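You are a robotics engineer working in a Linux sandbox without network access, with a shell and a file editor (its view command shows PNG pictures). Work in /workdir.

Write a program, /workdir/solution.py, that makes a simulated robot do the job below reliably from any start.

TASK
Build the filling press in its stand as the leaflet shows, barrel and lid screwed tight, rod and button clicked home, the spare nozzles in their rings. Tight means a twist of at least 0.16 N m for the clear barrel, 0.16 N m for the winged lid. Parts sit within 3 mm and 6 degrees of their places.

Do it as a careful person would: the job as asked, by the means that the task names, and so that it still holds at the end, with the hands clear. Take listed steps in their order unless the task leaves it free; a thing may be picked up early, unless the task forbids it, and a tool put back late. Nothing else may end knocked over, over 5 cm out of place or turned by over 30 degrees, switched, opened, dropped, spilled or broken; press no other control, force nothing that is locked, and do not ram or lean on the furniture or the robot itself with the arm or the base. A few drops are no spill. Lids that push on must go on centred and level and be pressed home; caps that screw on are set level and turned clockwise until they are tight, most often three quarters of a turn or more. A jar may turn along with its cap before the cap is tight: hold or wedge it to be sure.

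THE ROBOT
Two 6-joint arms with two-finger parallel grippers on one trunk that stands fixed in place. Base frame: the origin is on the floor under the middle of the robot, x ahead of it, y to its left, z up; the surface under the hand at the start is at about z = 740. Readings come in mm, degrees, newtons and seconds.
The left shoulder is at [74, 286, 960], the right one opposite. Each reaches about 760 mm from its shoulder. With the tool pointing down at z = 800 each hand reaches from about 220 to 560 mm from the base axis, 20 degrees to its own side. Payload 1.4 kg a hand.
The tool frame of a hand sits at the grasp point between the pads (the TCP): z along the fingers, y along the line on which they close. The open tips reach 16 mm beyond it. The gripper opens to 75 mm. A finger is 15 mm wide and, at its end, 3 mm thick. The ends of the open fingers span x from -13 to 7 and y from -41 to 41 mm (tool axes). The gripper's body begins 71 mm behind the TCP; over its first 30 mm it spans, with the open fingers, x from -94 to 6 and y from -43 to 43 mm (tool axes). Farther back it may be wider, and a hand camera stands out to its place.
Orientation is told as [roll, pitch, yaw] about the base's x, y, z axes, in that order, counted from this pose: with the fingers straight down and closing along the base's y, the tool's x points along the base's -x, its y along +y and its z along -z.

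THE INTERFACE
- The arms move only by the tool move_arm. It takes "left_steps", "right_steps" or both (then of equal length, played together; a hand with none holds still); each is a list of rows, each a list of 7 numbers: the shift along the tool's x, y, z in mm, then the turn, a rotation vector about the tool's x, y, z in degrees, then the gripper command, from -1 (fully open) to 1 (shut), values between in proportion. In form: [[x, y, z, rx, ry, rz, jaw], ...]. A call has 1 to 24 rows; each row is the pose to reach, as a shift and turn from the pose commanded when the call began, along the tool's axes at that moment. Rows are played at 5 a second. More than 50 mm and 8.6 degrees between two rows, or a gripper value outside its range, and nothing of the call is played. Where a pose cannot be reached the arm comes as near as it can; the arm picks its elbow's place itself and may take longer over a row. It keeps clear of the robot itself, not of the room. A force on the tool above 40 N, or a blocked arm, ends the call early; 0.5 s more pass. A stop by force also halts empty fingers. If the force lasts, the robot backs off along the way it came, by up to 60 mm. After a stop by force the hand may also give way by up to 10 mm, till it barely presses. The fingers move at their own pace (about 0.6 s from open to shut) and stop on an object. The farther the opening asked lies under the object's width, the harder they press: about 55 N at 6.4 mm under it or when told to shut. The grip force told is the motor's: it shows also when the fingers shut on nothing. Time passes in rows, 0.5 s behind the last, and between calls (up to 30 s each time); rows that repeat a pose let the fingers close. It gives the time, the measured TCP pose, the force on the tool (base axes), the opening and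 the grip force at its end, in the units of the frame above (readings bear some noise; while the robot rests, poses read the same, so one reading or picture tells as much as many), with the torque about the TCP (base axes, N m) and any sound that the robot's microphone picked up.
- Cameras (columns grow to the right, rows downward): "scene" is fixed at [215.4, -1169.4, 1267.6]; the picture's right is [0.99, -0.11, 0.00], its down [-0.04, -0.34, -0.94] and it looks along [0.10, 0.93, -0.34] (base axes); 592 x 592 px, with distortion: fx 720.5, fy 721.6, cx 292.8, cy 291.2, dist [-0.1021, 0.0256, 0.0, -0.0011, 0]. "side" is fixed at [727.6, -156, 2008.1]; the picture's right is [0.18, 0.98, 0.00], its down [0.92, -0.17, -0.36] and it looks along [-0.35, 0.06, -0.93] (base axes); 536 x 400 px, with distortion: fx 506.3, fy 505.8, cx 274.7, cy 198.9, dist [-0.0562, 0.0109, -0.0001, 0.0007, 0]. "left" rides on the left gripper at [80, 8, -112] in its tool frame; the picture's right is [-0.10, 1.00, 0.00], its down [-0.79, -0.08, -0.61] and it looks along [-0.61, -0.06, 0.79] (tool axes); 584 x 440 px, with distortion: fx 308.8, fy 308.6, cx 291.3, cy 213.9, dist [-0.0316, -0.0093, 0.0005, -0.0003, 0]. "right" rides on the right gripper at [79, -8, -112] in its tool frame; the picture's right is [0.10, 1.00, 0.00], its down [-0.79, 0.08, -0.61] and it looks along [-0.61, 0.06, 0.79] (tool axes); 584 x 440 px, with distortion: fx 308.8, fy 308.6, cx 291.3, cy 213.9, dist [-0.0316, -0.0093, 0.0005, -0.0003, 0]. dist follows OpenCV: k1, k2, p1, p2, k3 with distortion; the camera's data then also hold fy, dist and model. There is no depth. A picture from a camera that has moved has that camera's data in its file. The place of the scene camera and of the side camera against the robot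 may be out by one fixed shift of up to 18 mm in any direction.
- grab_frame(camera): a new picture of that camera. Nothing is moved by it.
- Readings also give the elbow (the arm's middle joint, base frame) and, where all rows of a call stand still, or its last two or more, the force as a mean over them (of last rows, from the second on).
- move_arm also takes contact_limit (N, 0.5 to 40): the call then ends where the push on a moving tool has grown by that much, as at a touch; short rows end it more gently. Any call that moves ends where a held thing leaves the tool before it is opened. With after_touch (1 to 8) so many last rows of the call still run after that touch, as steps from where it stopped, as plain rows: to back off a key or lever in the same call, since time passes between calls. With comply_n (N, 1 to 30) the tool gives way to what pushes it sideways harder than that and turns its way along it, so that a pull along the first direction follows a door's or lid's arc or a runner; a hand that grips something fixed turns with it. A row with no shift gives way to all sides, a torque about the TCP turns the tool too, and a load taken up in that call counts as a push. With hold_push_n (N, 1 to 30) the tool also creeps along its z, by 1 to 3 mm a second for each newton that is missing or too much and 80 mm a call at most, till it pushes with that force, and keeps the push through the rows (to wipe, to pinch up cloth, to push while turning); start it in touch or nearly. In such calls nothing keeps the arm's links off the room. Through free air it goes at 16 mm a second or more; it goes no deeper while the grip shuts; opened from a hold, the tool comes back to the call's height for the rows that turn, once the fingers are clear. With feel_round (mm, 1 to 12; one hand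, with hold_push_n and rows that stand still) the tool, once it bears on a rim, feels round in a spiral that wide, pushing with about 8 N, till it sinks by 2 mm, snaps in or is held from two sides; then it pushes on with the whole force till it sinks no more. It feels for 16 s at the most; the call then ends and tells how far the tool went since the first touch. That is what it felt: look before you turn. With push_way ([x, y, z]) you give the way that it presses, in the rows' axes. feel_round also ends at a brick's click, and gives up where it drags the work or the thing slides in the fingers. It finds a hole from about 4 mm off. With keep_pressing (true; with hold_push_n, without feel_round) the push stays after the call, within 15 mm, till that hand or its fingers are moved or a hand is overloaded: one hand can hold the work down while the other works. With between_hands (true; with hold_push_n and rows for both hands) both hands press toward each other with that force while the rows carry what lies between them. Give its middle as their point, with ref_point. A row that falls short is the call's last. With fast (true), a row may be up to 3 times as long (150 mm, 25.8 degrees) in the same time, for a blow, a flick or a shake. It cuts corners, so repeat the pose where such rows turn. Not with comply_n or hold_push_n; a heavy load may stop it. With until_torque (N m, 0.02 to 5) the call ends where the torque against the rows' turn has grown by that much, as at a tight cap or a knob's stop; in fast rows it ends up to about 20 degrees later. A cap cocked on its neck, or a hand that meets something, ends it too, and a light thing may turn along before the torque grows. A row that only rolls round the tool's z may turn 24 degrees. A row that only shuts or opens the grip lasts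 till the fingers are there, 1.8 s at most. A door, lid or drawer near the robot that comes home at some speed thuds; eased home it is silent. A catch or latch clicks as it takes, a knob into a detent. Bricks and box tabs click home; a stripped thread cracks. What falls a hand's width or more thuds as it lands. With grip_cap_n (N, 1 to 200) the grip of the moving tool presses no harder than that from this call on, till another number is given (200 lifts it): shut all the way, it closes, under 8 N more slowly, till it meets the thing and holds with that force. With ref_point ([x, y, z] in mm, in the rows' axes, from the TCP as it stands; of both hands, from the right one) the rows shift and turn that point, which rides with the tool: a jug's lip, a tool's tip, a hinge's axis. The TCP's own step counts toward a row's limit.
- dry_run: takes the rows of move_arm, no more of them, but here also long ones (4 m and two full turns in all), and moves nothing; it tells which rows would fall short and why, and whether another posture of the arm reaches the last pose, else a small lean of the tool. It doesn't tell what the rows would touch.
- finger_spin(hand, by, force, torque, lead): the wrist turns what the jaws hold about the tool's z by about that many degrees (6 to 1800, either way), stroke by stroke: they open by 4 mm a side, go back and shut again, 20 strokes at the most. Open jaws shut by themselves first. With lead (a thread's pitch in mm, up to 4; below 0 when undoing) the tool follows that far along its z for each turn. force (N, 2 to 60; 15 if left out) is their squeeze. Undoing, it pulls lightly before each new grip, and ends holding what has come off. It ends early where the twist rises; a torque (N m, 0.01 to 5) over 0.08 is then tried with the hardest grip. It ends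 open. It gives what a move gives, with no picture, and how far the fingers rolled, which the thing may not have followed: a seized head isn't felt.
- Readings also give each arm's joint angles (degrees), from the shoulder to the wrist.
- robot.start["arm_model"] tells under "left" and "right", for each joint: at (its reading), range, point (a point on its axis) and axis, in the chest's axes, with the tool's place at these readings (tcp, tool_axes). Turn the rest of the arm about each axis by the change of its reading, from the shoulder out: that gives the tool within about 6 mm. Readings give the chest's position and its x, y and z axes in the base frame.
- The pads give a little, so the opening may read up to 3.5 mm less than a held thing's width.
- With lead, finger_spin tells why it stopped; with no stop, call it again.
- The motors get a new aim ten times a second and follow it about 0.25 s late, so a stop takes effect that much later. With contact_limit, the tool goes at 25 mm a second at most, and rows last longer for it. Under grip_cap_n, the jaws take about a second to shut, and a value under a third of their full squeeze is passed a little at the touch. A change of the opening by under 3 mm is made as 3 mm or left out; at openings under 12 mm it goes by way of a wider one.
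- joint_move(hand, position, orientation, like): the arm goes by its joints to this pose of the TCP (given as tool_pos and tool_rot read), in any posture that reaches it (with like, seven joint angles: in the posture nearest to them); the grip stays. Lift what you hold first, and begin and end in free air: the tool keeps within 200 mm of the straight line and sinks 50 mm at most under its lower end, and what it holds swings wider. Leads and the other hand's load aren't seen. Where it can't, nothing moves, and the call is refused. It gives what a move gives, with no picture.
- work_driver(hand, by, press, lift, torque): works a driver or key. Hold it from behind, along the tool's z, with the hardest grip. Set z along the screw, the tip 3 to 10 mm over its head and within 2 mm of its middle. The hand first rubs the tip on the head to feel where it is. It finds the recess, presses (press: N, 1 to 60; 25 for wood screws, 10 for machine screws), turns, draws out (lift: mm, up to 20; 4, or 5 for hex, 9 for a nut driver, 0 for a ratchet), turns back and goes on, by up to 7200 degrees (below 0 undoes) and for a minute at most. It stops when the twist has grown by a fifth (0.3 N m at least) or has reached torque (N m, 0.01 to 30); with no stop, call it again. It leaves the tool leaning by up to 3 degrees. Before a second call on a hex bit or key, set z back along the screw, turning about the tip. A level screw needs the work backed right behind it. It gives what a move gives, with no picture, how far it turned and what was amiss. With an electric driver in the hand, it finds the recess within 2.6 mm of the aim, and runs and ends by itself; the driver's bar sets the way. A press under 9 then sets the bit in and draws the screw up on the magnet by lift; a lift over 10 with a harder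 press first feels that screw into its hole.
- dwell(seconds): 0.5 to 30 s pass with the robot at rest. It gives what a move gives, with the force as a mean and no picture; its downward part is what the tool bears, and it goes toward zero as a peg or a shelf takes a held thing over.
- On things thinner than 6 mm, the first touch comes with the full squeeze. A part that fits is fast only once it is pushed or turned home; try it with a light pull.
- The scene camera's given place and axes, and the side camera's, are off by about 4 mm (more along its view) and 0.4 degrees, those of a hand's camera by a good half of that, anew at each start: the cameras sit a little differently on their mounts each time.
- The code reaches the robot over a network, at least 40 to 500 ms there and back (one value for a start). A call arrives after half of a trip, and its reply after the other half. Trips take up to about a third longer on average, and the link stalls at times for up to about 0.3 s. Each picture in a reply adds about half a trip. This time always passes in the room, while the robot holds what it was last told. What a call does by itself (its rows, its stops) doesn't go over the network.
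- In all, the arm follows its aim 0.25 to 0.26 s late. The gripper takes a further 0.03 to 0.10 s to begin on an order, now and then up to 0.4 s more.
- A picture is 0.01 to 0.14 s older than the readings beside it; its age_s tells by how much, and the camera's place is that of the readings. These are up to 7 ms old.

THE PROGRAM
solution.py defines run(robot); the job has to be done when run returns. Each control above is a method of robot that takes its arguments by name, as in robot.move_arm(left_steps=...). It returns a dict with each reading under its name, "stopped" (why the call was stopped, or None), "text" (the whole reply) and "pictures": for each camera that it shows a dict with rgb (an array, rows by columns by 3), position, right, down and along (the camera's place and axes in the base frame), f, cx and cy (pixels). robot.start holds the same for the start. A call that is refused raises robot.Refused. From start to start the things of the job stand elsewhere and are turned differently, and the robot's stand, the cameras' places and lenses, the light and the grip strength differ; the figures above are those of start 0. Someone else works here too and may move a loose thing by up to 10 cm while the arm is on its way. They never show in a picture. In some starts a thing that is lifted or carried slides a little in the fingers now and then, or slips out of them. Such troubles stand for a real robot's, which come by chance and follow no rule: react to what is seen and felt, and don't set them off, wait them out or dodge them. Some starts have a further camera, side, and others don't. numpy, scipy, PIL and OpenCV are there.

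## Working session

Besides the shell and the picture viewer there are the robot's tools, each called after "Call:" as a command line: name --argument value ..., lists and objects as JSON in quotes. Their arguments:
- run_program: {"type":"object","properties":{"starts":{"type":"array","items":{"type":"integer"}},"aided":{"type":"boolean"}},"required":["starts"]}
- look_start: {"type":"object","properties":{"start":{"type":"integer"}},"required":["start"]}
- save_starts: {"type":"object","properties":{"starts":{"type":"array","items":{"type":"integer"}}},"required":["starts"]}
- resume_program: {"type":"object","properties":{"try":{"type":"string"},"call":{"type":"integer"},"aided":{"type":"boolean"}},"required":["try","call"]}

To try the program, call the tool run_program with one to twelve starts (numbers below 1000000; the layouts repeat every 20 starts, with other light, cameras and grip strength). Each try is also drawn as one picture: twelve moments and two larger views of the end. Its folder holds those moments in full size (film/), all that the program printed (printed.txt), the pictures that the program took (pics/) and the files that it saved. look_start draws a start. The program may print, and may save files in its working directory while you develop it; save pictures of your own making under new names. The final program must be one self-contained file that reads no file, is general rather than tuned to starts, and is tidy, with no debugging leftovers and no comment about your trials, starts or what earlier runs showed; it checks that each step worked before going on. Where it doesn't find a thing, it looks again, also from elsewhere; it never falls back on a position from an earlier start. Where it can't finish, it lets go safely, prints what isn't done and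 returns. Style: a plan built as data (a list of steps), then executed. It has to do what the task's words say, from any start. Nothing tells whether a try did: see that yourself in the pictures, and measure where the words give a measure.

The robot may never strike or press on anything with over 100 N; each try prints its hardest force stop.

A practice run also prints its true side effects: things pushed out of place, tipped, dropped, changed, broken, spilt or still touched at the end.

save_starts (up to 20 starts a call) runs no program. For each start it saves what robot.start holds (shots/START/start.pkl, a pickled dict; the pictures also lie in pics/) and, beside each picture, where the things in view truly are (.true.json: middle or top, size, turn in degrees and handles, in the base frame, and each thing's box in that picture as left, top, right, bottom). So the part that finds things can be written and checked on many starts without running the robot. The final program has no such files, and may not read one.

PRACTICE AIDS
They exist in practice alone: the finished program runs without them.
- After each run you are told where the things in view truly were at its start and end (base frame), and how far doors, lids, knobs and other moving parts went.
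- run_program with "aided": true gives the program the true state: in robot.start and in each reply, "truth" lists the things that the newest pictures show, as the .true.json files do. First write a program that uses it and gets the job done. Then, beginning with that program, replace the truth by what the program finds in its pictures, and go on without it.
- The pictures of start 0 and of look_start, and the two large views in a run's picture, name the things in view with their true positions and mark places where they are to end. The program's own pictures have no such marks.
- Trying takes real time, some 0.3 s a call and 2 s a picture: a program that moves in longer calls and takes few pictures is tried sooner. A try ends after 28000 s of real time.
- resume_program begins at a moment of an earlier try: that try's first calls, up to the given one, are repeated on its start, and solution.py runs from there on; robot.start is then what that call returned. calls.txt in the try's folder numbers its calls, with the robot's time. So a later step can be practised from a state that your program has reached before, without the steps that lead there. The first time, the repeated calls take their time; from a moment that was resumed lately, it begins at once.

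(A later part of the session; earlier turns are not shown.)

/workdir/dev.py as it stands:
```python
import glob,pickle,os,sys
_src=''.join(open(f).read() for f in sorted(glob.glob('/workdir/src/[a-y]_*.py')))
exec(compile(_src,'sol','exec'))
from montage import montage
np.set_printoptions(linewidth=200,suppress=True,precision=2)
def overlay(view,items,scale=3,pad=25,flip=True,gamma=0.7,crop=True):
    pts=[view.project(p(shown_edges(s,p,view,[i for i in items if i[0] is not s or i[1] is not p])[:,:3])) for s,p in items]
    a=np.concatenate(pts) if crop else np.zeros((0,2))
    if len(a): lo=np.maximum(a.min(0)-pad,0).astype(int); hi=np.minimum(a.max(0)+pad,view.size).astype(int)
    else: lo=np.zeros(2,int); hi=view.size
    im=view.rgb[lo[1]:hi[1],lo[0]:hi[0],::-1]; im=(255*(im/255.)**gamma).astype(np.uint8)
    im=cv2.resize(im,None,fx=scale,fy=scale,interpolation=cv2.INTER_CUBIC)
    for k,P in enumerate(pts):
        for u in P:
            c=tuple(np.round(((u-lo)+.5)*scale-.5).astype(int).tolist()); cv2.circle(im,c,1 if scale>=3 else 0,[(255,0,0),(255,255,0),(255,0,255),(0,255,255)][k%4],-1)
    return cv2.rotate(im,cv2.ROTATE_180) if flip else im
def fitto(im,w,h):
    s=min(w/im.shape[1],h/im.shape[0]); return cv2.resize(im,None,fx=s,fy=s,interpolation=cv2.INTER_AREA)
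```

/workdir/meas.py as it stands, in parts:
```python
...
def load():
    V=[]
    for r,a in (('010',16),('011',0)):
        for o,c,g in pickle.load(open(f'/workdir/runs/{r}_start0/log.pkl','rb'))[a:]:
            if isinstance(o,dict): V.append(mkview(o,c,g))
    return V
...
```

```bash
cd /workdir && cat src/a_geometry.py src/d_parts.py; cat x_job.py x_resume.py x_e1.py
```

```text
"""Builds the filling press in its stand with a two-armed robot.

The hands first photograph the table. From those pictures the program works out how far the
arms truly are from their readings and where the parts lie. It then carries out PLAN: each part
is measured from close by, picked up, measured again in the fingers, set in its place and checked.
Lengths are in mm, angles in degrees, forces in N and torques in N m.
"""
import copy
import functools
import itertools
from dataclasses import dataclass, replace

import cv2
import numpy as np
from scipy.fft import fft2, ifft2
from scipy.linalg import block_diag
from scipy.sparse import coo_matrix
from scipy.sparse.csgraph import connected_components
from scipy.spatial import ConvexHull, distance_matrix
from scipy.spatial.transform import Rotation

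TABLE = 740.0
X, Y, Z = np.eye(3)


# ---------------------------------------------------------------- geometry

def unit(v):
    v = np.asarray(v, float)
    return v / np.maximum(np.linalg.norm(v, axis=-1, keepdims=True), 1e-12)


def length(v):
    return float(np.linalg.norm(v))


def wrap(angle, period=360.0):
    return (angle + period / 2) % period - period / 2


def bearing(v):
    return float(np.degrees(np.arctan2(v[1], v[0])))


def angle_between(a, b):
    return float(np.degrees(np.arccos(np.clip(unit(a) @ unit(b), -1, 1))))


def rotation(vector):
    return cv2.Rodrigues(np.radians(np.asarray(vector, float)))[0]


def rotation_vector(matrix):
    return Rotation.from_matrix(matrix).as_rotvec(degrees=True)


def turn_x(angle):
    return rotation(X * angle)


def turn_y(angle):
    return rotation(Y * angle)


def turn_z(angle):
    return rotation(Z * angle)


def turn_onto(a, b):
    """The smallest rotation that takes direction a to direction b."""
    return rotation(unit(np.cross(a, b)) * angle_between(a, b))


def cross_matrix(v):
    return np.cross(v[..., None, :], -np.eye(3))


class Pose:
    """A place and a set of axes; calling it takes points from its frame to its parent's."""

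    def __init__(self, pos=(0, 0, 0), rot=np.eye(3)):
        self.pos, self.rot = np.array(pos, float), np.array(rot, float)

    def __call__(self, points):
        return np.asarray(points, float) @ self.rot.T + self.pos

    def __mul__(self, other):
        return Pose(self(other.pos), self.rot @ other.rot)

    @property
    def inverse(self):
        return Pose(-self.pos @ self.rot, self.rot.T)

    @property
    def axis(self):
        return self.rot[:, 2]

    @property
    def yaw(self):
        return bearing(self.rot[:, 0])

    def shifted(self, shift):
        return Pose(self.pos + shift, self.rot)

    def moved(self, step):
        """Shifted by step[:3] and turned about its own origin by step[3:], in the parent's axes."""
        return Pose(self.pos + step[:3], rotation(step[3:]) @ self.rot)

    def step_to(self, other):
        return np.r_[other.pos - self.pos, rotation_vector(other.rot @ self.rot.T)]

    def turned_about(self, point, rot):
        return Pose(point + rot @ (self.pos - point), rot @ self.rot)


# ---------------------------------------------------------------- the arm

SIDES = {"left": 1, "right": -1}
TOOL_DOWN = np.diag([-1.0, 1.0, -1.0])
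JOINT_MIN = np.array([-148, -88, 22, -88, 2, -118.0])
JOINT_MAX = np.array([173, 118, 175, 88, 178, 118.0])
JOINT_STIFFNESS = np.array([80, 80, 80, 10.5, 10.5, 10.5]) * np.pi / 180  # N m per degree
SHOULDER_OUT, UPPER_ARM, FOREARM, FOREARM_OFFSET, WRIST = 20.0, 264.0, 245.0, 60.0, 74.0
TCP_FROM_WRIST = np.array([44.2, 0, 166.3])
LINK_MASSES = np.array([1.2, 1.0, 0.45, 0.9])


def arm_base(side):
    return np.array([60.0, 300.0 * SIDES[side], 960.0])


def read_pose(reply, side):
    turn = Rotation.from_euler("xyz", reply[f"{side}_tool_rot"], degrees=True).as_matrix()
    return Pose(reply[f"{side}_tool_pos"], turn @ TOOL_DOWN)


def tool_axes(heading, tilt):
    """Fingers closing level, tilted from straight down toward the heading, the camera behind them."""
    return turn_z(heading) @ turn_y(-tilt) @ TOOL_DOWN


def arm_chain(side, q):
    """The tool's pose, and a point and the direction of each joint's axis."""
    s = SIDES[side]
    rot = turn_z(-s * q[0])
    points, axes = [arm_base(side), arm_base(side) + rot[:, 0] * SHOULDER_OUT], [-s * Z]
    for angle, link in zip(q[1:4], ([0, 0, UPPER_ARM], [-FOREARM_OFFSET, 0, FOREARM], [0, 0, WRIST])):
        rot = rot @ turn_y(angle)
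        axes.append(rot[:, 1])
        points.append(points[-1] + rot @ link)
    axes.append(-s * rot[:, 0])
    rot = rot @ turn_x(-s * (q[4] - 90)) @ turn_z(-s * q[5])
    axes.append(-s * rot[:, 2])
    points.append(points[-1])
    return Pose(points[-1] + rot @ TCP_FROM_WRIST, rot), np.array(points), np.array(axes)


def forward(side, q):
    return arm_chain(side, q)[0]


def inverse(side, tool):
    """The joint angles for a tool pose, or for a stack of them; beyond reach the elbow comes out straight."""
    s = SIDES[side]
    wx, wy, wz = np.moveaxis(tool.pos - tool.rot @ TCP_FROM_WRIST - arm_base(side), -1, 0)
    swing = np.arctan2(wy, wx)
    (xx, xy, xz), (yx, yy, yz), (_, _, zz) = np.moveaxis(tool.rot, (-2, -1), (0, 1))
    cos, sin = np.cos(swing), np.sin(swing)
    pitch = np.arctan2(cos * xz + sin * yz, zz) % (2 * np.pi)
    out = np.hypot(wx, wy) - SHOULDER_OUT - WRIST * np.sin(pitch)
    up = wz - WRIST * np.cos(pitch)
    fore = np.hypot(FOREARM, FOREARM_OFFSET)
    bend = np.arccos(np.clip((out ** 2 + up ** 2 - UPPER_ARM ** 2 - fore ** 2) / (2 * UPPER_ARM * fore), -1, 1))
    shoulder = np.arctan2(out, up) - np.arctan2(fore * np.sin(bend), UPPER_ARM + fore * np.cos(bend))
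    elbow = bend + np.arctan2(FOREARM_OFFSET, FOREARM)
    sideways = np.arcsin(np.clip(sin * xz - cos * yz, -1, 1))
    roll = np.arctan2(cos * yx - sin * xx, cos * yy - sin * xy)
    return np.degrees(np.stack([-s * swing, shoulder, elbow, pitch - shoulder - elbow, np.pi / 2 - s * sideways, -s * roll], -1))


def weight_torques(side, q):
    """What the arm's own weight loads each joint with."""
    tool, points, axes = arm_chain(side, q)
    centres = np.r_[(points[1:4] + points[2:5]) / 2, [points[4] + tool.axis * 50]]
    carried = np.arange(6)[:, None] <= [1, 2, 3, 5]
    arms = ((centres - points[:, None]) * (LINK_MASSES * carried)[..., None]).sum(1)
    return (np.cross(arms, -9.81e-3 * Z) * axes).sum(1)


def joint_margins(q):
    return np.minimum(q - JOINT_MIN, JOINT_MAX - q)


# ---------------------------------------------------------------- the gripper

def finger_shape(sign):
    """One finger, a little oversize, with its pad at y = 0."""
    sections = [(15.5, -5.5, 0, 3.5), (-8, -22, 0, 7.5), (-55, -55, 2.5, 25), (-72, -60, 2.5, 25)]
    corners = [[(x, sign * y, z) for x in (far, 8) for y in (inner, outer)] for z, far, inner, outer in sections]
    return Shape([Hull(a + b) for a, b in zip(corners, corners[1:])])


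FINGERS = {sign: finger_shape(sign) for sign in (-1, 1)}
PALM = Shape([box((-94, 9), (-48, 48), (-100, -58))])


def gripper_shapes(tool, width):
    return [(PALM, tool)] + [(FINGERS[sign], tool * Pose(Y * sign * width / 2)) for sign in FINGERS]


# ---------------------------------------------------------------- the kit; each shape stands on z = 0

POCKET_X, POCKET_FLOOR, RING_XS = -51.0, 44.0, {"green nozzle": 8.0, "pink nozzle": 50.0}
STAND = Shape(
    [box((-89.7, 89.7), (-44.7, 44.7), (3, 17)), box((POCKET_X - 34, POCKET_X + 34), (-34, 34), (16, POCKET_FLOOR)),
     prism(hexagon(58.5, POCKET_X), 43, 50), box((-15, 73), (-20, 20), (16, POCKET_FLOOR))],
    [prism(hexagon(51.2, POCKET_X), POCKET_FLOOR, 50.01), cylinder(13.8, 17, POCKET_FLOOR + 0.01, POCKET_X),
     *[cylinder(10.2, 17, POCKET_FLOOR + 0.01, x) for x in RING_XS.values()]],
    [circle_points(17.9, POCKET_FLOOR, x) for x in RING_XS.values()])
ROD_HOLE = np.array([66.0, 0, 4])
BLOCK = Shape([box((-88, 88), (-25, 25), (0, 4)), box((-88, 88), (-20, 20), (3, 32))],
              [cylinder(7.3, 4, 32.01, ROD_HOLE[0]), *[cylinder(10, 4, 32.01, x) for x in (-66, -22, 22)]])
NOZZLE = Shape([Lathe([(0, 0), (4, 0), (10.2, 24), (13.3, 24), (13.3, 38), (8.4, 38), (8.4, 24), (0, 24)])])
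RING = Shape([prism(hexagon(50), 0, 15)], [cylinder(21, 3, 15.01), cylinder(10.3, -0.01, 3.01)])
BARREL = Shape([Tube(20.15, 17.3, 100)], clear=True)
PISTON = Shape([Lathe([(0, 0), (15.7, 0), (16.65, 1), (16.65, 10.3), (15.2, 11.5), (9, 11.5), (9, 22.7), (6.2, 22.7), (6.2, 11.5), (0, 11.5)])])
ROD = Shape([Lathe([(0, 0), (5.93, 0), (5.93, 98), (3.9, 98), (3.9, 108), (0, 108)])])
LID = Shape([Lathe([(21, 0), (24.6, 0), (24.6, 15), (11, 15), (11, 23), (6.7, 23), (6.7, 12), (21, 12)]),
             *[prism([(s * x, y) for x, w in ((22, 8), (41, 8), (44.5, 6.5), (46, 3)) for y in (-w, w)], 9.5, 15) for s in (-1, 1)]])
BUTTON = Shape([Lathe([(0, 0), (8.5, 0), (8.5, 14), (17.25, 14), (17.25, 23), (9, 24.5), (0, 25)])])


@dataclass(frozen=True)
class Hold:
    """A place on a part where the fingers can close."""
    width: float
    fingertips: float                        # the height on the part down to which they reach
    spins: tuple = tuple(range(0, 360, 15))  # the headings on the part along which the hand may lie
    effort: float = 0.0
    from_below: bool = False                 # whether the hand comes from the part's lower end
    rise: float = 0.0                        # the least way up that gets the fingers clear of the part
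    play: float = 20.0                       # how much wider than the part the fingers open at most
    loose: bool = False                      # whether the part may turn as the fingers close


@dataclass(eq=False)
class Thing:
    name: str
    shape: Shape
    colour: tuple             # its shares of red, green and blue; none if it is clear or mirrors
    leans: tuple = (0,)       # the leans of its axis at which it can rest on the table, the usual one first
    period: int = 0           # the least turn about its axis after which it looks the same; 0 if it is round
    holds: tuple = ()
    force: float = 25.0       # of the grip
    stands_well: bool = True
    lies_well: bool = False
    pose: Pose = None         # None while it is held or not found
    top_known: bool = True    # whether the pose has the right one of two like ends for its top

    @property
    def lying_lean(self):
        return next(lean for lean in self.leans if lean % 180)

    def note_found(self, pose):
        """The barrel's ends look alike: which is which stays known only if it is found as it was left."""
        if self.shape is BARREL:
            middle, former = self.shape.centre, self.pose
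            unmoved = bool(former) and length((former(middle) - pose(middle))[:2]) < 15 and abs(former.axis @ pose.axis) > 0.9
            self.top_known &= unmoved
            if self.top_known and former.axis @ pose.axis < 0:
                pose = end_for_end(self.shape, pose)
        self.pose = pose


def kit():
    wood, orange, grey = (0.43, 0.36, 0.21), (0.57, 0.29, 0.14), (0.35, 0.36, 0.29)
    nozzles = {"green": (0.24, 0.52, 0.24), "pink": (0.47, 0.26, 0.27), "yellow": (0.49, 0.42, 0.09)}
    across_wings = tuple(a + b for a in (0, 180) for b in range(-30, 31, 15))
    ring_holds = (Hold(50, 7.5, tuple(range(30, 360, 60))), Hold(57.5, 7.5, (0, 180), effort=6))
    barrel_middle = Hold(40.8, 50, effort=0.3, rise=60)
    barrel_holds = (Hold(40.8, 70), barrel_middle, Hold(40.8, 30, from_below=True), replace(barrel_middle, from_below=True))
    nozzle_holds = (Hold(26.6, 26.5), Hold(26.6, 34.5, from_below=True))
    things = [Thing("stand", STAND, wood, period=360),
              Thing("block", BLOCK, wood, period=180),
              Thing("ring", RING, orange, (0, 180, 90), 60, ring_holds, 35),
              Thing("lid", LID, orange, (0, 180), 180, (Hold(49.2, 3.5, across_wings), Hold(22, 16.5, effort=4)), 200),
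              Thing("button", BUTTON, orange, (0, 180, 59), 0, (Hold(34, 12),), 200),
              Thing("piston", PISTON, grey, (0, 180, 123), 0, (Hold(18, 14, play=11),)),
              Thing("barrel", BARREL, (), (90, 0), 0, barrel_holds, 35, lies_well=True),
              *[Thing(f"{name} nozzle", NOZZLE, colour, (0, 69, 180), 0, nozzle_holds, stands_well=False, lies_well=True)
                for name, colour in nozzles.items()],
              Thing("rod", ROD, (), (90, 0), 0, (Hold(12, 80),), 200, stands_well=False, lies_well=True)]
    return {thing.name: thing for thing in things}


import resource, pickle, time, traceback
np.set_printoptions(linewidth=200,suppress=True,precision=2)
NAMES={'press stand':'stand','drying block':'block','nozzle ring':'ring','clear barrel':'barrel','plunger rod':'rod','winged lid':'lid','thumb button':'button','piston':'piston','green nozzle':'green nozzle','pink nozzle':'pink nozzle','yellow nozzle':'yellow nozzle'}
def tpose(t):
    P=Pose([*t['centre'][:2],t['foot_top_z'][0]],turn_z(t['yaw']))
    if t['name']=='press stand': P=P*Pose([10,0,0])
    if t['tilt']>45:
        h={'clear barrel':100}.get(t['name'],38)
        P=Pose(t['centre'],turn_z(t['yaw'])@turn_y(t['tilt']))*Pose([0,0,-h/2])
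    return P
LIMIT=1300
class Spy:
    def __init__(self,robot):
        global SPY; SPY=self
        self.robot=robot; self.start=robot.start; self.Refused=robot.Refused; self.truth={}; self.calls=0; self.see(robot.start)
    def see(self,r):
        for t in r.get('truth',[]) or []: self.truth[NAMES.get(t['name'],t['name'])]=t
    def __getattr__(self,n):
        f=getattr(self.robot,n)
        def g(**k):
            if self.calls>LIMIT: raise SystemError('too many calls')
            r=f(**k); self.calls+=1
            if n=='grab_frame': self.see(r)
            else:
                for l in r.get('text','').split('\n'):
                    if l and not l.startswith(('stops so far','left_','right_','time_s','chest','left joints','right joints')): log('   >>',l[:200])
            return r
        return g
    def tr(self,n):
        t=self.truth.get(n); return t and (t['centre'],t['foot_top_z'],t['yaw'],t['tilt'])
TR=[]
LOG=open('log.txt','w')
def packv(view): return (view.side,view.q,(view.camera.pos,view.camera.rot),[(p.pos,p.rot) for s,p in view.blockers[:3]],dict(f=view.focal[0],fy=view.focal[1],cx=view.middle[0],cy=view.middle[1],dist=view.lens),cv2.imencode('.png',view.rgb)[1])
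def log(*a,view=None,items=(),survey=None):
    print(SPY.calls,*a,file=LOG,flush=True)
    snapshot()
    if a[0]=='TROUBLE':
        TR.append(str(a[1])[:30])
        if TR.count(TR[-1])>=(2 if 'nowhere' in str(a[1]) else 4): raise SystemError('same trouble again')
    if survey is not None: pickle.dump(([packv(v) for v in survey],SPY.start if a[0]=='survey' else None,dict(SPY.truth)),open(f's{SPY.calls}.pkl','wb'))
    if view is not None:
        pickle.dump((a[:2],view.side,view.q,(view.camera.pos,view.camera.rot),[(p.pos,p.rot) for s,p in view.blockers[:3]],dict(f=view.focal[0],fy=view.focal[1],cx=view.middle[0],cy=view.middle[1],dist=view.lens),
            cv2.imencode('.png',view.rgb)[1],[([k for k,v in globals().items() if v is s][0],p.pos,p.rot) for g,gp in items for s,p in ([(m,gp*mp) for m,mp in g.members] if isinstance(g,Group) else [(g,gp)])],dict(SPY.truth)),open(f'v{SPY.calls}_{a[0].split()[-1]}_{a[1] if isinstance(a[1],str) else ""}.pkl'.replace(' ','-'),'wb'))
def report(arm, seat, tag=''):
    part = arm.loaded_tool() * arm.load.pose
    d = seat.inverse * part
    w = arm.exerted(part.pos,-Z*3)
    log(f'   {tag} at', d.pos.round(1), 'lean', rotation_vector(turn_onto(Z, d.axis))[:2].round(1), 'yaw %.1f' % wrap(d.yaw, arm.load.thing.period or 15), 'F', w[:3].round(1))
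JOB=None
_init=Job.__init__
def _i(self,robot):
    global JOB; _init(self,robot); JOB=self
Job.__init__=_i
def pp(p): return p and (p.pos,p.rot)
def snapshot():
    j=JOB
    if j is None or j.space.known_table is None: return
    pickle.dump(dict(values=j.calibration.values,mounts={s:pp(m) for s,m in j.calibration.mounts.items()},poses={n:pp(t.pose) for n,t in j.things.items()},seated={t.name:pp(p) for t,p in j.seated.items()},brought={t.name:pp(p) for t,p in j.brought.items()},to_do=list(j.to_do),top=j.things['barrel'].top_known,
        arms={s:(a.aim,a.opening,a.load and (a.load.thing.name,tuple(vars(a.load.hold).values()),pp(a.load.pose))) for s,a in j.arms.items()},leaflets=[h.corners for h in j.space.leaflets],table=j.space.known_table.corners[j.space.known_table.hull.vertices],truth=SPY.truth),open(f'st{SPY.calls}.pkl','wb'))
_run=run
def run(robot):
    t0=time.time()
    try: _run(Spy(robot))
    except Exception as e: log(traceback.format_exc()); print('CRASH',repr(e))
    print('calls',SPY.calls,'real',round(time.time()-t0),'cpu',round(time.process_time()),'MB',resource.getrusage(0).ru_maxrss//1000)
import glob,os
def restore(robot,run,call,rebuild=False):
    """Job as it was in runs/<run> after that call"""
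    d='/workdir/runs/'+run; V,start,T=pickle.load(open(sorted(glob.glob(d+'/s[0-9]*.pkl'),key=lambda f:int(os.path.basename(f)[1:-4]))[0] if not os.path.exists(d+'/origin') else open(d+'/origin').read(),'rb'))
    open('origin','w').write(open(d+'/origin').read() if os.path.exists(d+'/origin') else sorted(glob.glob(d+'/s[0-9]*.pkl'),key=lambda f:int(os.path.basename(f)[1:-4]))[0])
    V=[View(dict(pic,rgb=cv2.imdecode(png,1)),side,q,Pose(*cam),[(s,Pose(*p)) for s,p in zip([PALM,FINGERS[-1],FINGERS[1]],bl)]) for side,q,cam,bl,pic,png in V]
    spy=Spy(robot); now=spy.start; spy.start=start; j=Job(spy); spy.calls=call; spy.truth.update(T)
    for a in j.arms.values():
        if f'{a.side}_tool_pos' in now: a.note(now)
    P=lambda p:p and Pose(*p)
    if rebuild:
        lf,ta=j.look_from,Arm.take_aim; j.look_from=lambda places:V; Arm.take_aim=lambda s:None; j.survey(); del j.look_from; Arm.take_aim=ta
        for a in j.arms.values(): a.aim=a.q
        return j
    S=pickle.load(open(f'{d}/st{call}.pkl','rb')); j.calibration.values=S['values']; j.overview=V; j.calibration.update(V); spy.truth.update(S['truth'])
    for n,p in S['poses'].items(): j.things[n].pose=P(p)
    j.seated.update({j.things[n]:P(p) for n,p in S['seated'].items()})
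    j.brought.update({j.things[n]:P(p) for n,p in S['brought'].items()}); j.to_do=S['to_do']; j.things['barrel'].top_known=S['top']
    for s,(aim,op,load) in S['arms'].items():
        a=j.arms[s]; a.aim,a.opening=aim,op
        if f'{s}_tool_pos' not in now: a.note(spy.dwell(seconds=0.5))
        if load: t=j.things[load[0]]; a.load=Load(t,t.holds[load[1]] if isinstance(load[1],int) else Hold(*load[1]),P(load[2]),P(load[2]))
    j.space.leaflets=[Hull(c) for c in S['leaflets']]; j.space.known_table=Hull(S['table']); j.space.note_table()
    return j
def go_on(j,n=99):
    try:
        j.to_do=j.to_do[:n]; j.work(); j.stand_clear(); print('done',SPY.calls)
    except Exception as e: log(traceback.format_exc()); print('FAILED',repr(e),SPY.calls)
def run(robot):
    j=restore(robot,'040_start2',147); self=j.space; thing=j.things['yellow nozzle']
    corners, middle = thing.pose(thing.shape.corners), thing.pose(thing.shape.centre); res=[]
    for arm in j.arms.values():
        for a in j.arms.values(): j.park(a)
        out=[]
        for heading,bank in itertools.product(range(0, 360, 15),(-30,-20,-10,0,10,20,30)):
            way = turn_z(heading)[:, 1]
            across = (corners - middle) @ way
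            hold = Hold(round(np.ptp(across)), round(max(middle[2] - TABLE - 10, 4)), play=14, loose=True)
            foot = Pose([*(middle + way * (across.max() + across.min()) / 2)[:2], TABLE+abs(np.sin(np.radians(bank)))*(hold.width/2+7)], turn_z(heading)@turn_x(bank))
            tools = foot * grasp_poses(hold, (0,))
            r=np.maximum(reach_effort(arm,tools,True),reach_effort(arm,tools.shifted(Z*50),True))
            b=hand_balls(hold.width+14)
            gap=clearance(tools,b,self.obstacles(arm,(thing,))[3:],True)
            tr=clearance(tools,b,TRUNK,floor=0)
            for k in np.nonzero(np.isfinite(r)&(gap>-3)&(tr>-25))[0]: out.append((arm.side,heading,bank,TILTS[k],hold.width,gap[k],tr[k],tools.pos[k],tools.rot[k]))
        arm.opening=OPEN; j.travel(arm,Pose([300,90,900],tool_axes(90*-SIDES[arm.side],0)))
        origin=forward(arm.side,arm.aim).inverse
        for o in out:
            T=Pose(*o[-2:]); rows=[]
            for up in (100,50,0):
                s=origin*forward(arm.side,arm.reading_for(T.shifted(Z*up))); rows.append([*s.pos,*rotation_vector(s.rot),1-2*(o[4]+14)/75])
            try: r=robot.dry_run(**{f'{arm.side}_steps':np.array(rows).tolist()})['text']
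            except robot.Refused as e: r='REFUSED '+str(e)
            R=forward(arm.side,arm.reading_for(T)); res.append((*o,R.pos,R.rot,r))
    pickle.dump(res,open('dry.pkl','wb')); print(len(res))
```

```bash
cd /workdir && python3 - <<'E'
import pickle,collections,re
R=pickle.load(open('runs/043_start2/dry.pkl','rb')) if __import__('os').path.exists('runs/043_start2/dry.pkl') else None
c=collections.Counter(re.sub(r'[\d.]+','N',r[-1]) for r in R)
for k,v in c.most_common(12): print(v,repr(k))
for r in R:
    if 'short' not in r[-1]: print(r[0],r[1],r[2],r[3],r[4],round(r[5],1),round(r[6],1))
E
cat ed.py; cat t29.py | head -40; cat t21.py
```

```text
24 'every row is in reach'
20 "right hand would fall short: row N, N (row N: the arm would meet the robot's body; short by N mm and N degrees; no clear posture reaches the last pose from here; it does with the tool turned by [-N, N, N] degrees about the base axes)"
16 "right hand would fall short: row N (row N: the arm would meet the robot's body; short by N mm and N degrees; no clear posture reaches the last pose from here; it does with the tool turned by [-N, N, N] degrees about the base axes)"
15 "left hand would fall short: row N, N (row N: the arm would meet the robot's body; short by N mm and N degrees; no clear posture reaches the last pose from here; it does with the tool turned by [-N, N, -N] degrees about the base axes)"
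15 "left hand would fall short: row N, N (row N: the arm would meet the robot's body; short by N mm and N degrees; no clear posture reaches the last pose from here; it does with the tool turned by [-N, N, N] degrees about the base axes)"
11 "left hand would fall short: row N (row N: the arm would meet the robot's body; short by N mm and N degrees; no clear posture reaches the last pose from here; it does with the tool turned by [-N, N, N] degrees about the base axes)"
9 "left hand would fall short: row N (row N: the arm would meet the robot's body; short by N mm and N degrees; no clear posture reaches the last pose from here; it does with the tool turned by [N, N, -N] degrees about the base axes)"
8 "left hand would fall short: row N, N (row N: the arm would meet the robot's body; short by N mm and N degrees; no clear posture reaches the last pose from here)"
8 "right hand would fall short: row N, N (row N: the arm would meet the robot's body; short by N mm and N degrees; no clear posture reaches the last pose from here; it does with the tool turned by [N, N, N] degrees about the base axes)"
7 "left hand would fall short: row N, N (row N: the arm would meet the robot's body; short by N mm and N degrees; no clear posture reaches the last pose from here; it does with the tool turned by [N, N, -N] degrees about the base axes)"
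6 "right hand would fall short: row N (row N: the arm would meet the robot's body; short by N mm and N degrees; no clear posture reaches the last pose from here)"
4 "left hand would fall short: row N, N (row N: the arm would meet the robot's body; short by N mm and N degrees; no clear posture reaches the last pose from here; it does with the tool turned by [N, N, N] degrees about the base axes)"
left 0 -30 -15 30 -2.2 -20.2
left 15 -30 -30 27 -0.4 -7.0
left 15 -30 -15 27 -1.6 -21.0
left 15 -20 -30 27 1.7 -0.6
left 15 -20 -15 27 4.7 -13.3
left 15 -10 -15 27 0.2 -10.0
left 30 -30 -15 30 -0.9 -20.2
left 30 -20 -15 30 3.2 -12.8
left 30 -10 -15 30 1.2 -9.8
left 45 -10 -15 33 -0.2 -9.5
left 45 10 0 33 -2.5 -22.2
left 195 -20 30 27 4.7 11.2
left 210 -30 22 30 -1.5 12.3
left 315 10 -15 41 -3.0 -8.8
left 330 10 -15 38 -1.9 -9.1
left 345 10 -15 33 1.5 -9.5
left 345 20 -15 33 -0.9 -12.3
right 45 10 0 33 -2.5 -22.2
right 150 -10 52 38 -2.2 21.7
right 165 0 37 33 -0.9 12.4
right 165 10 30 33 -0.2 4.1
right 315 10 -15 41 -3.0 -8.8
right 315 20 -15 41 3.0 -10.9
right 345 20 -15 33 -0.9 -12.3
def edit(p,*pairs):
    p='/workdir/'+p; s=open(p).read()
    for a,b in pairs:
        assert a in s,(p,a[:60]); s=s.replace(a,b)
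    open(p,'w').write(s)
def between(p,a,b,new):
    p='/workdir/'+p; s=open(p).read(); i=s.index(a); j=s.index(b,i) if b else len(s); open(p,'w').write(s[:i]+new+s[j:])
from t21 import *
import time
for run,n in (('034_start2','yellow nozzle'),('035_start14','green nozzle'),('034_start4','ring'),('035_start12','yellow nozzle'),('034_start9','green nozzle'),('037_start4','ring')):
    j=state(run,197 if run=='037_start4' else None); t=j.things[n]; t0=time.time()
    c=j.space.next_carry(t,j.entry(t,SEATS[n])); g=j.space.loose_grasp(t); d=j.space.best_drag(t)
    desc=lambda g:g and (g.arm.side,g.hold.width,round(bearing(-(g.site.pose*g.pose).rot[:,0])),round(angle_between((g.site.pose*g.pose).axis,-Z)))
    print(run,n,'carry',c and desc(c[0]),'loose',desc(g),'drag',d and (d[0].side,d[1].pos,round(angle_between(d[1].axis,-Z)),d[1].rot[2,1].round(1),d[2]),round(time.time()-t0,1))
    if g:
        h=g.pose.inverse; g.arm.load=Load(t,g.hold,h,h); t.pose=None; t0=time.time(); r=j.space.letting_down(g.arm); print('   ',r.pos,angle_between(r.axis,-Z),angle_between((r*h).axis,Z),round(time.time()-t0,1))
from surv import *
import dev
def state(run,call=None):
    d='runs/'+run
    if call is None: call=max(int(os.path.basename(f)[2:-4]) for f in glob.glob(d+'/st*.pkl'))
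    V,start,T=pickle.load(open(sorted(glob.glob(d+'/s[0-9]*.pkl'),key=lambda f:int(os.path.basename(f)[1:-4]))[0],'rb'))
    class R: pass
    r=R(); r.start=start; dev.log=lambda *a,**k:None
    j=Job(r); S=pickle.load(open(f'{d}/st{call}.pkl','rb')); P=lambda p:p and Pose(*p)
    j.calibration.values=S['values']
    for n,p in S['poses'].items(): j.things[n].pose=P(p)
    j.seated.update({j.things[n]:P(p) for n,p in S['seated'].items()})
    j.things['barrel'].top_known=S['top']
    for s,(aim,op,load) in S['arms'].items():
        a=j.arms[s]; a.aim=a.q=aim; a.opening=a.width=op
        if load: t=j.things[load[0]]; a.load=Load(t,t.holds[load[1]] if isinstance(load[1],int) else Hold(*load[1]),P(load[2]),P(load[2])); a.width=a.load.hold.width
    j.space.leaflets=[Hull(c) for c in S['leaflets']]; j.space.known_table=Hull(S['table']); j.space.note_table()
    return j
def why(j,name):
    t=j.things[name]; site=Site(t.pose); print(name,t.pose(t.shape.centre),round(angle_between(t.pose.axis,Z)))
    for arm in j.arms.values():
      for hold in t.holds:
        spins=hold.spins if abs(site.pose.axis[2])>0.9 else (0,180)
        tools=site.pose*grasp_poses(hold,spins)
        for spare in (True,False):
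            r=np.maximum(reach_effort(arm,tools,spare),reach_effort(arm,tools.shifted(Z*50),spare)); ok=np.isfinite(r)
            if ok.any():
                for play in (20,10):
                    gap=clearance(Pose(tools.pos[ok],tools.rot[ok]),hand_balls(hold.width+play),j.space.obstacles(arm,(t,)),True)
                    k=np.nonzero(ok)[0][gap.argmax()]
                    print(' ',arm.side,hold.fingertips,'spare',spare,'play',play,'reach',ok.sum(),'best gap %.1f'%gap.max(),'tilt',TILTS[k//len(spins)],'spin',spins[k%len(spins)])
if __name__=='__main__':
    j=state(sys.argv[1])
    for n in sys.argv[2:]: why(j,n.replace('_',' '))
```

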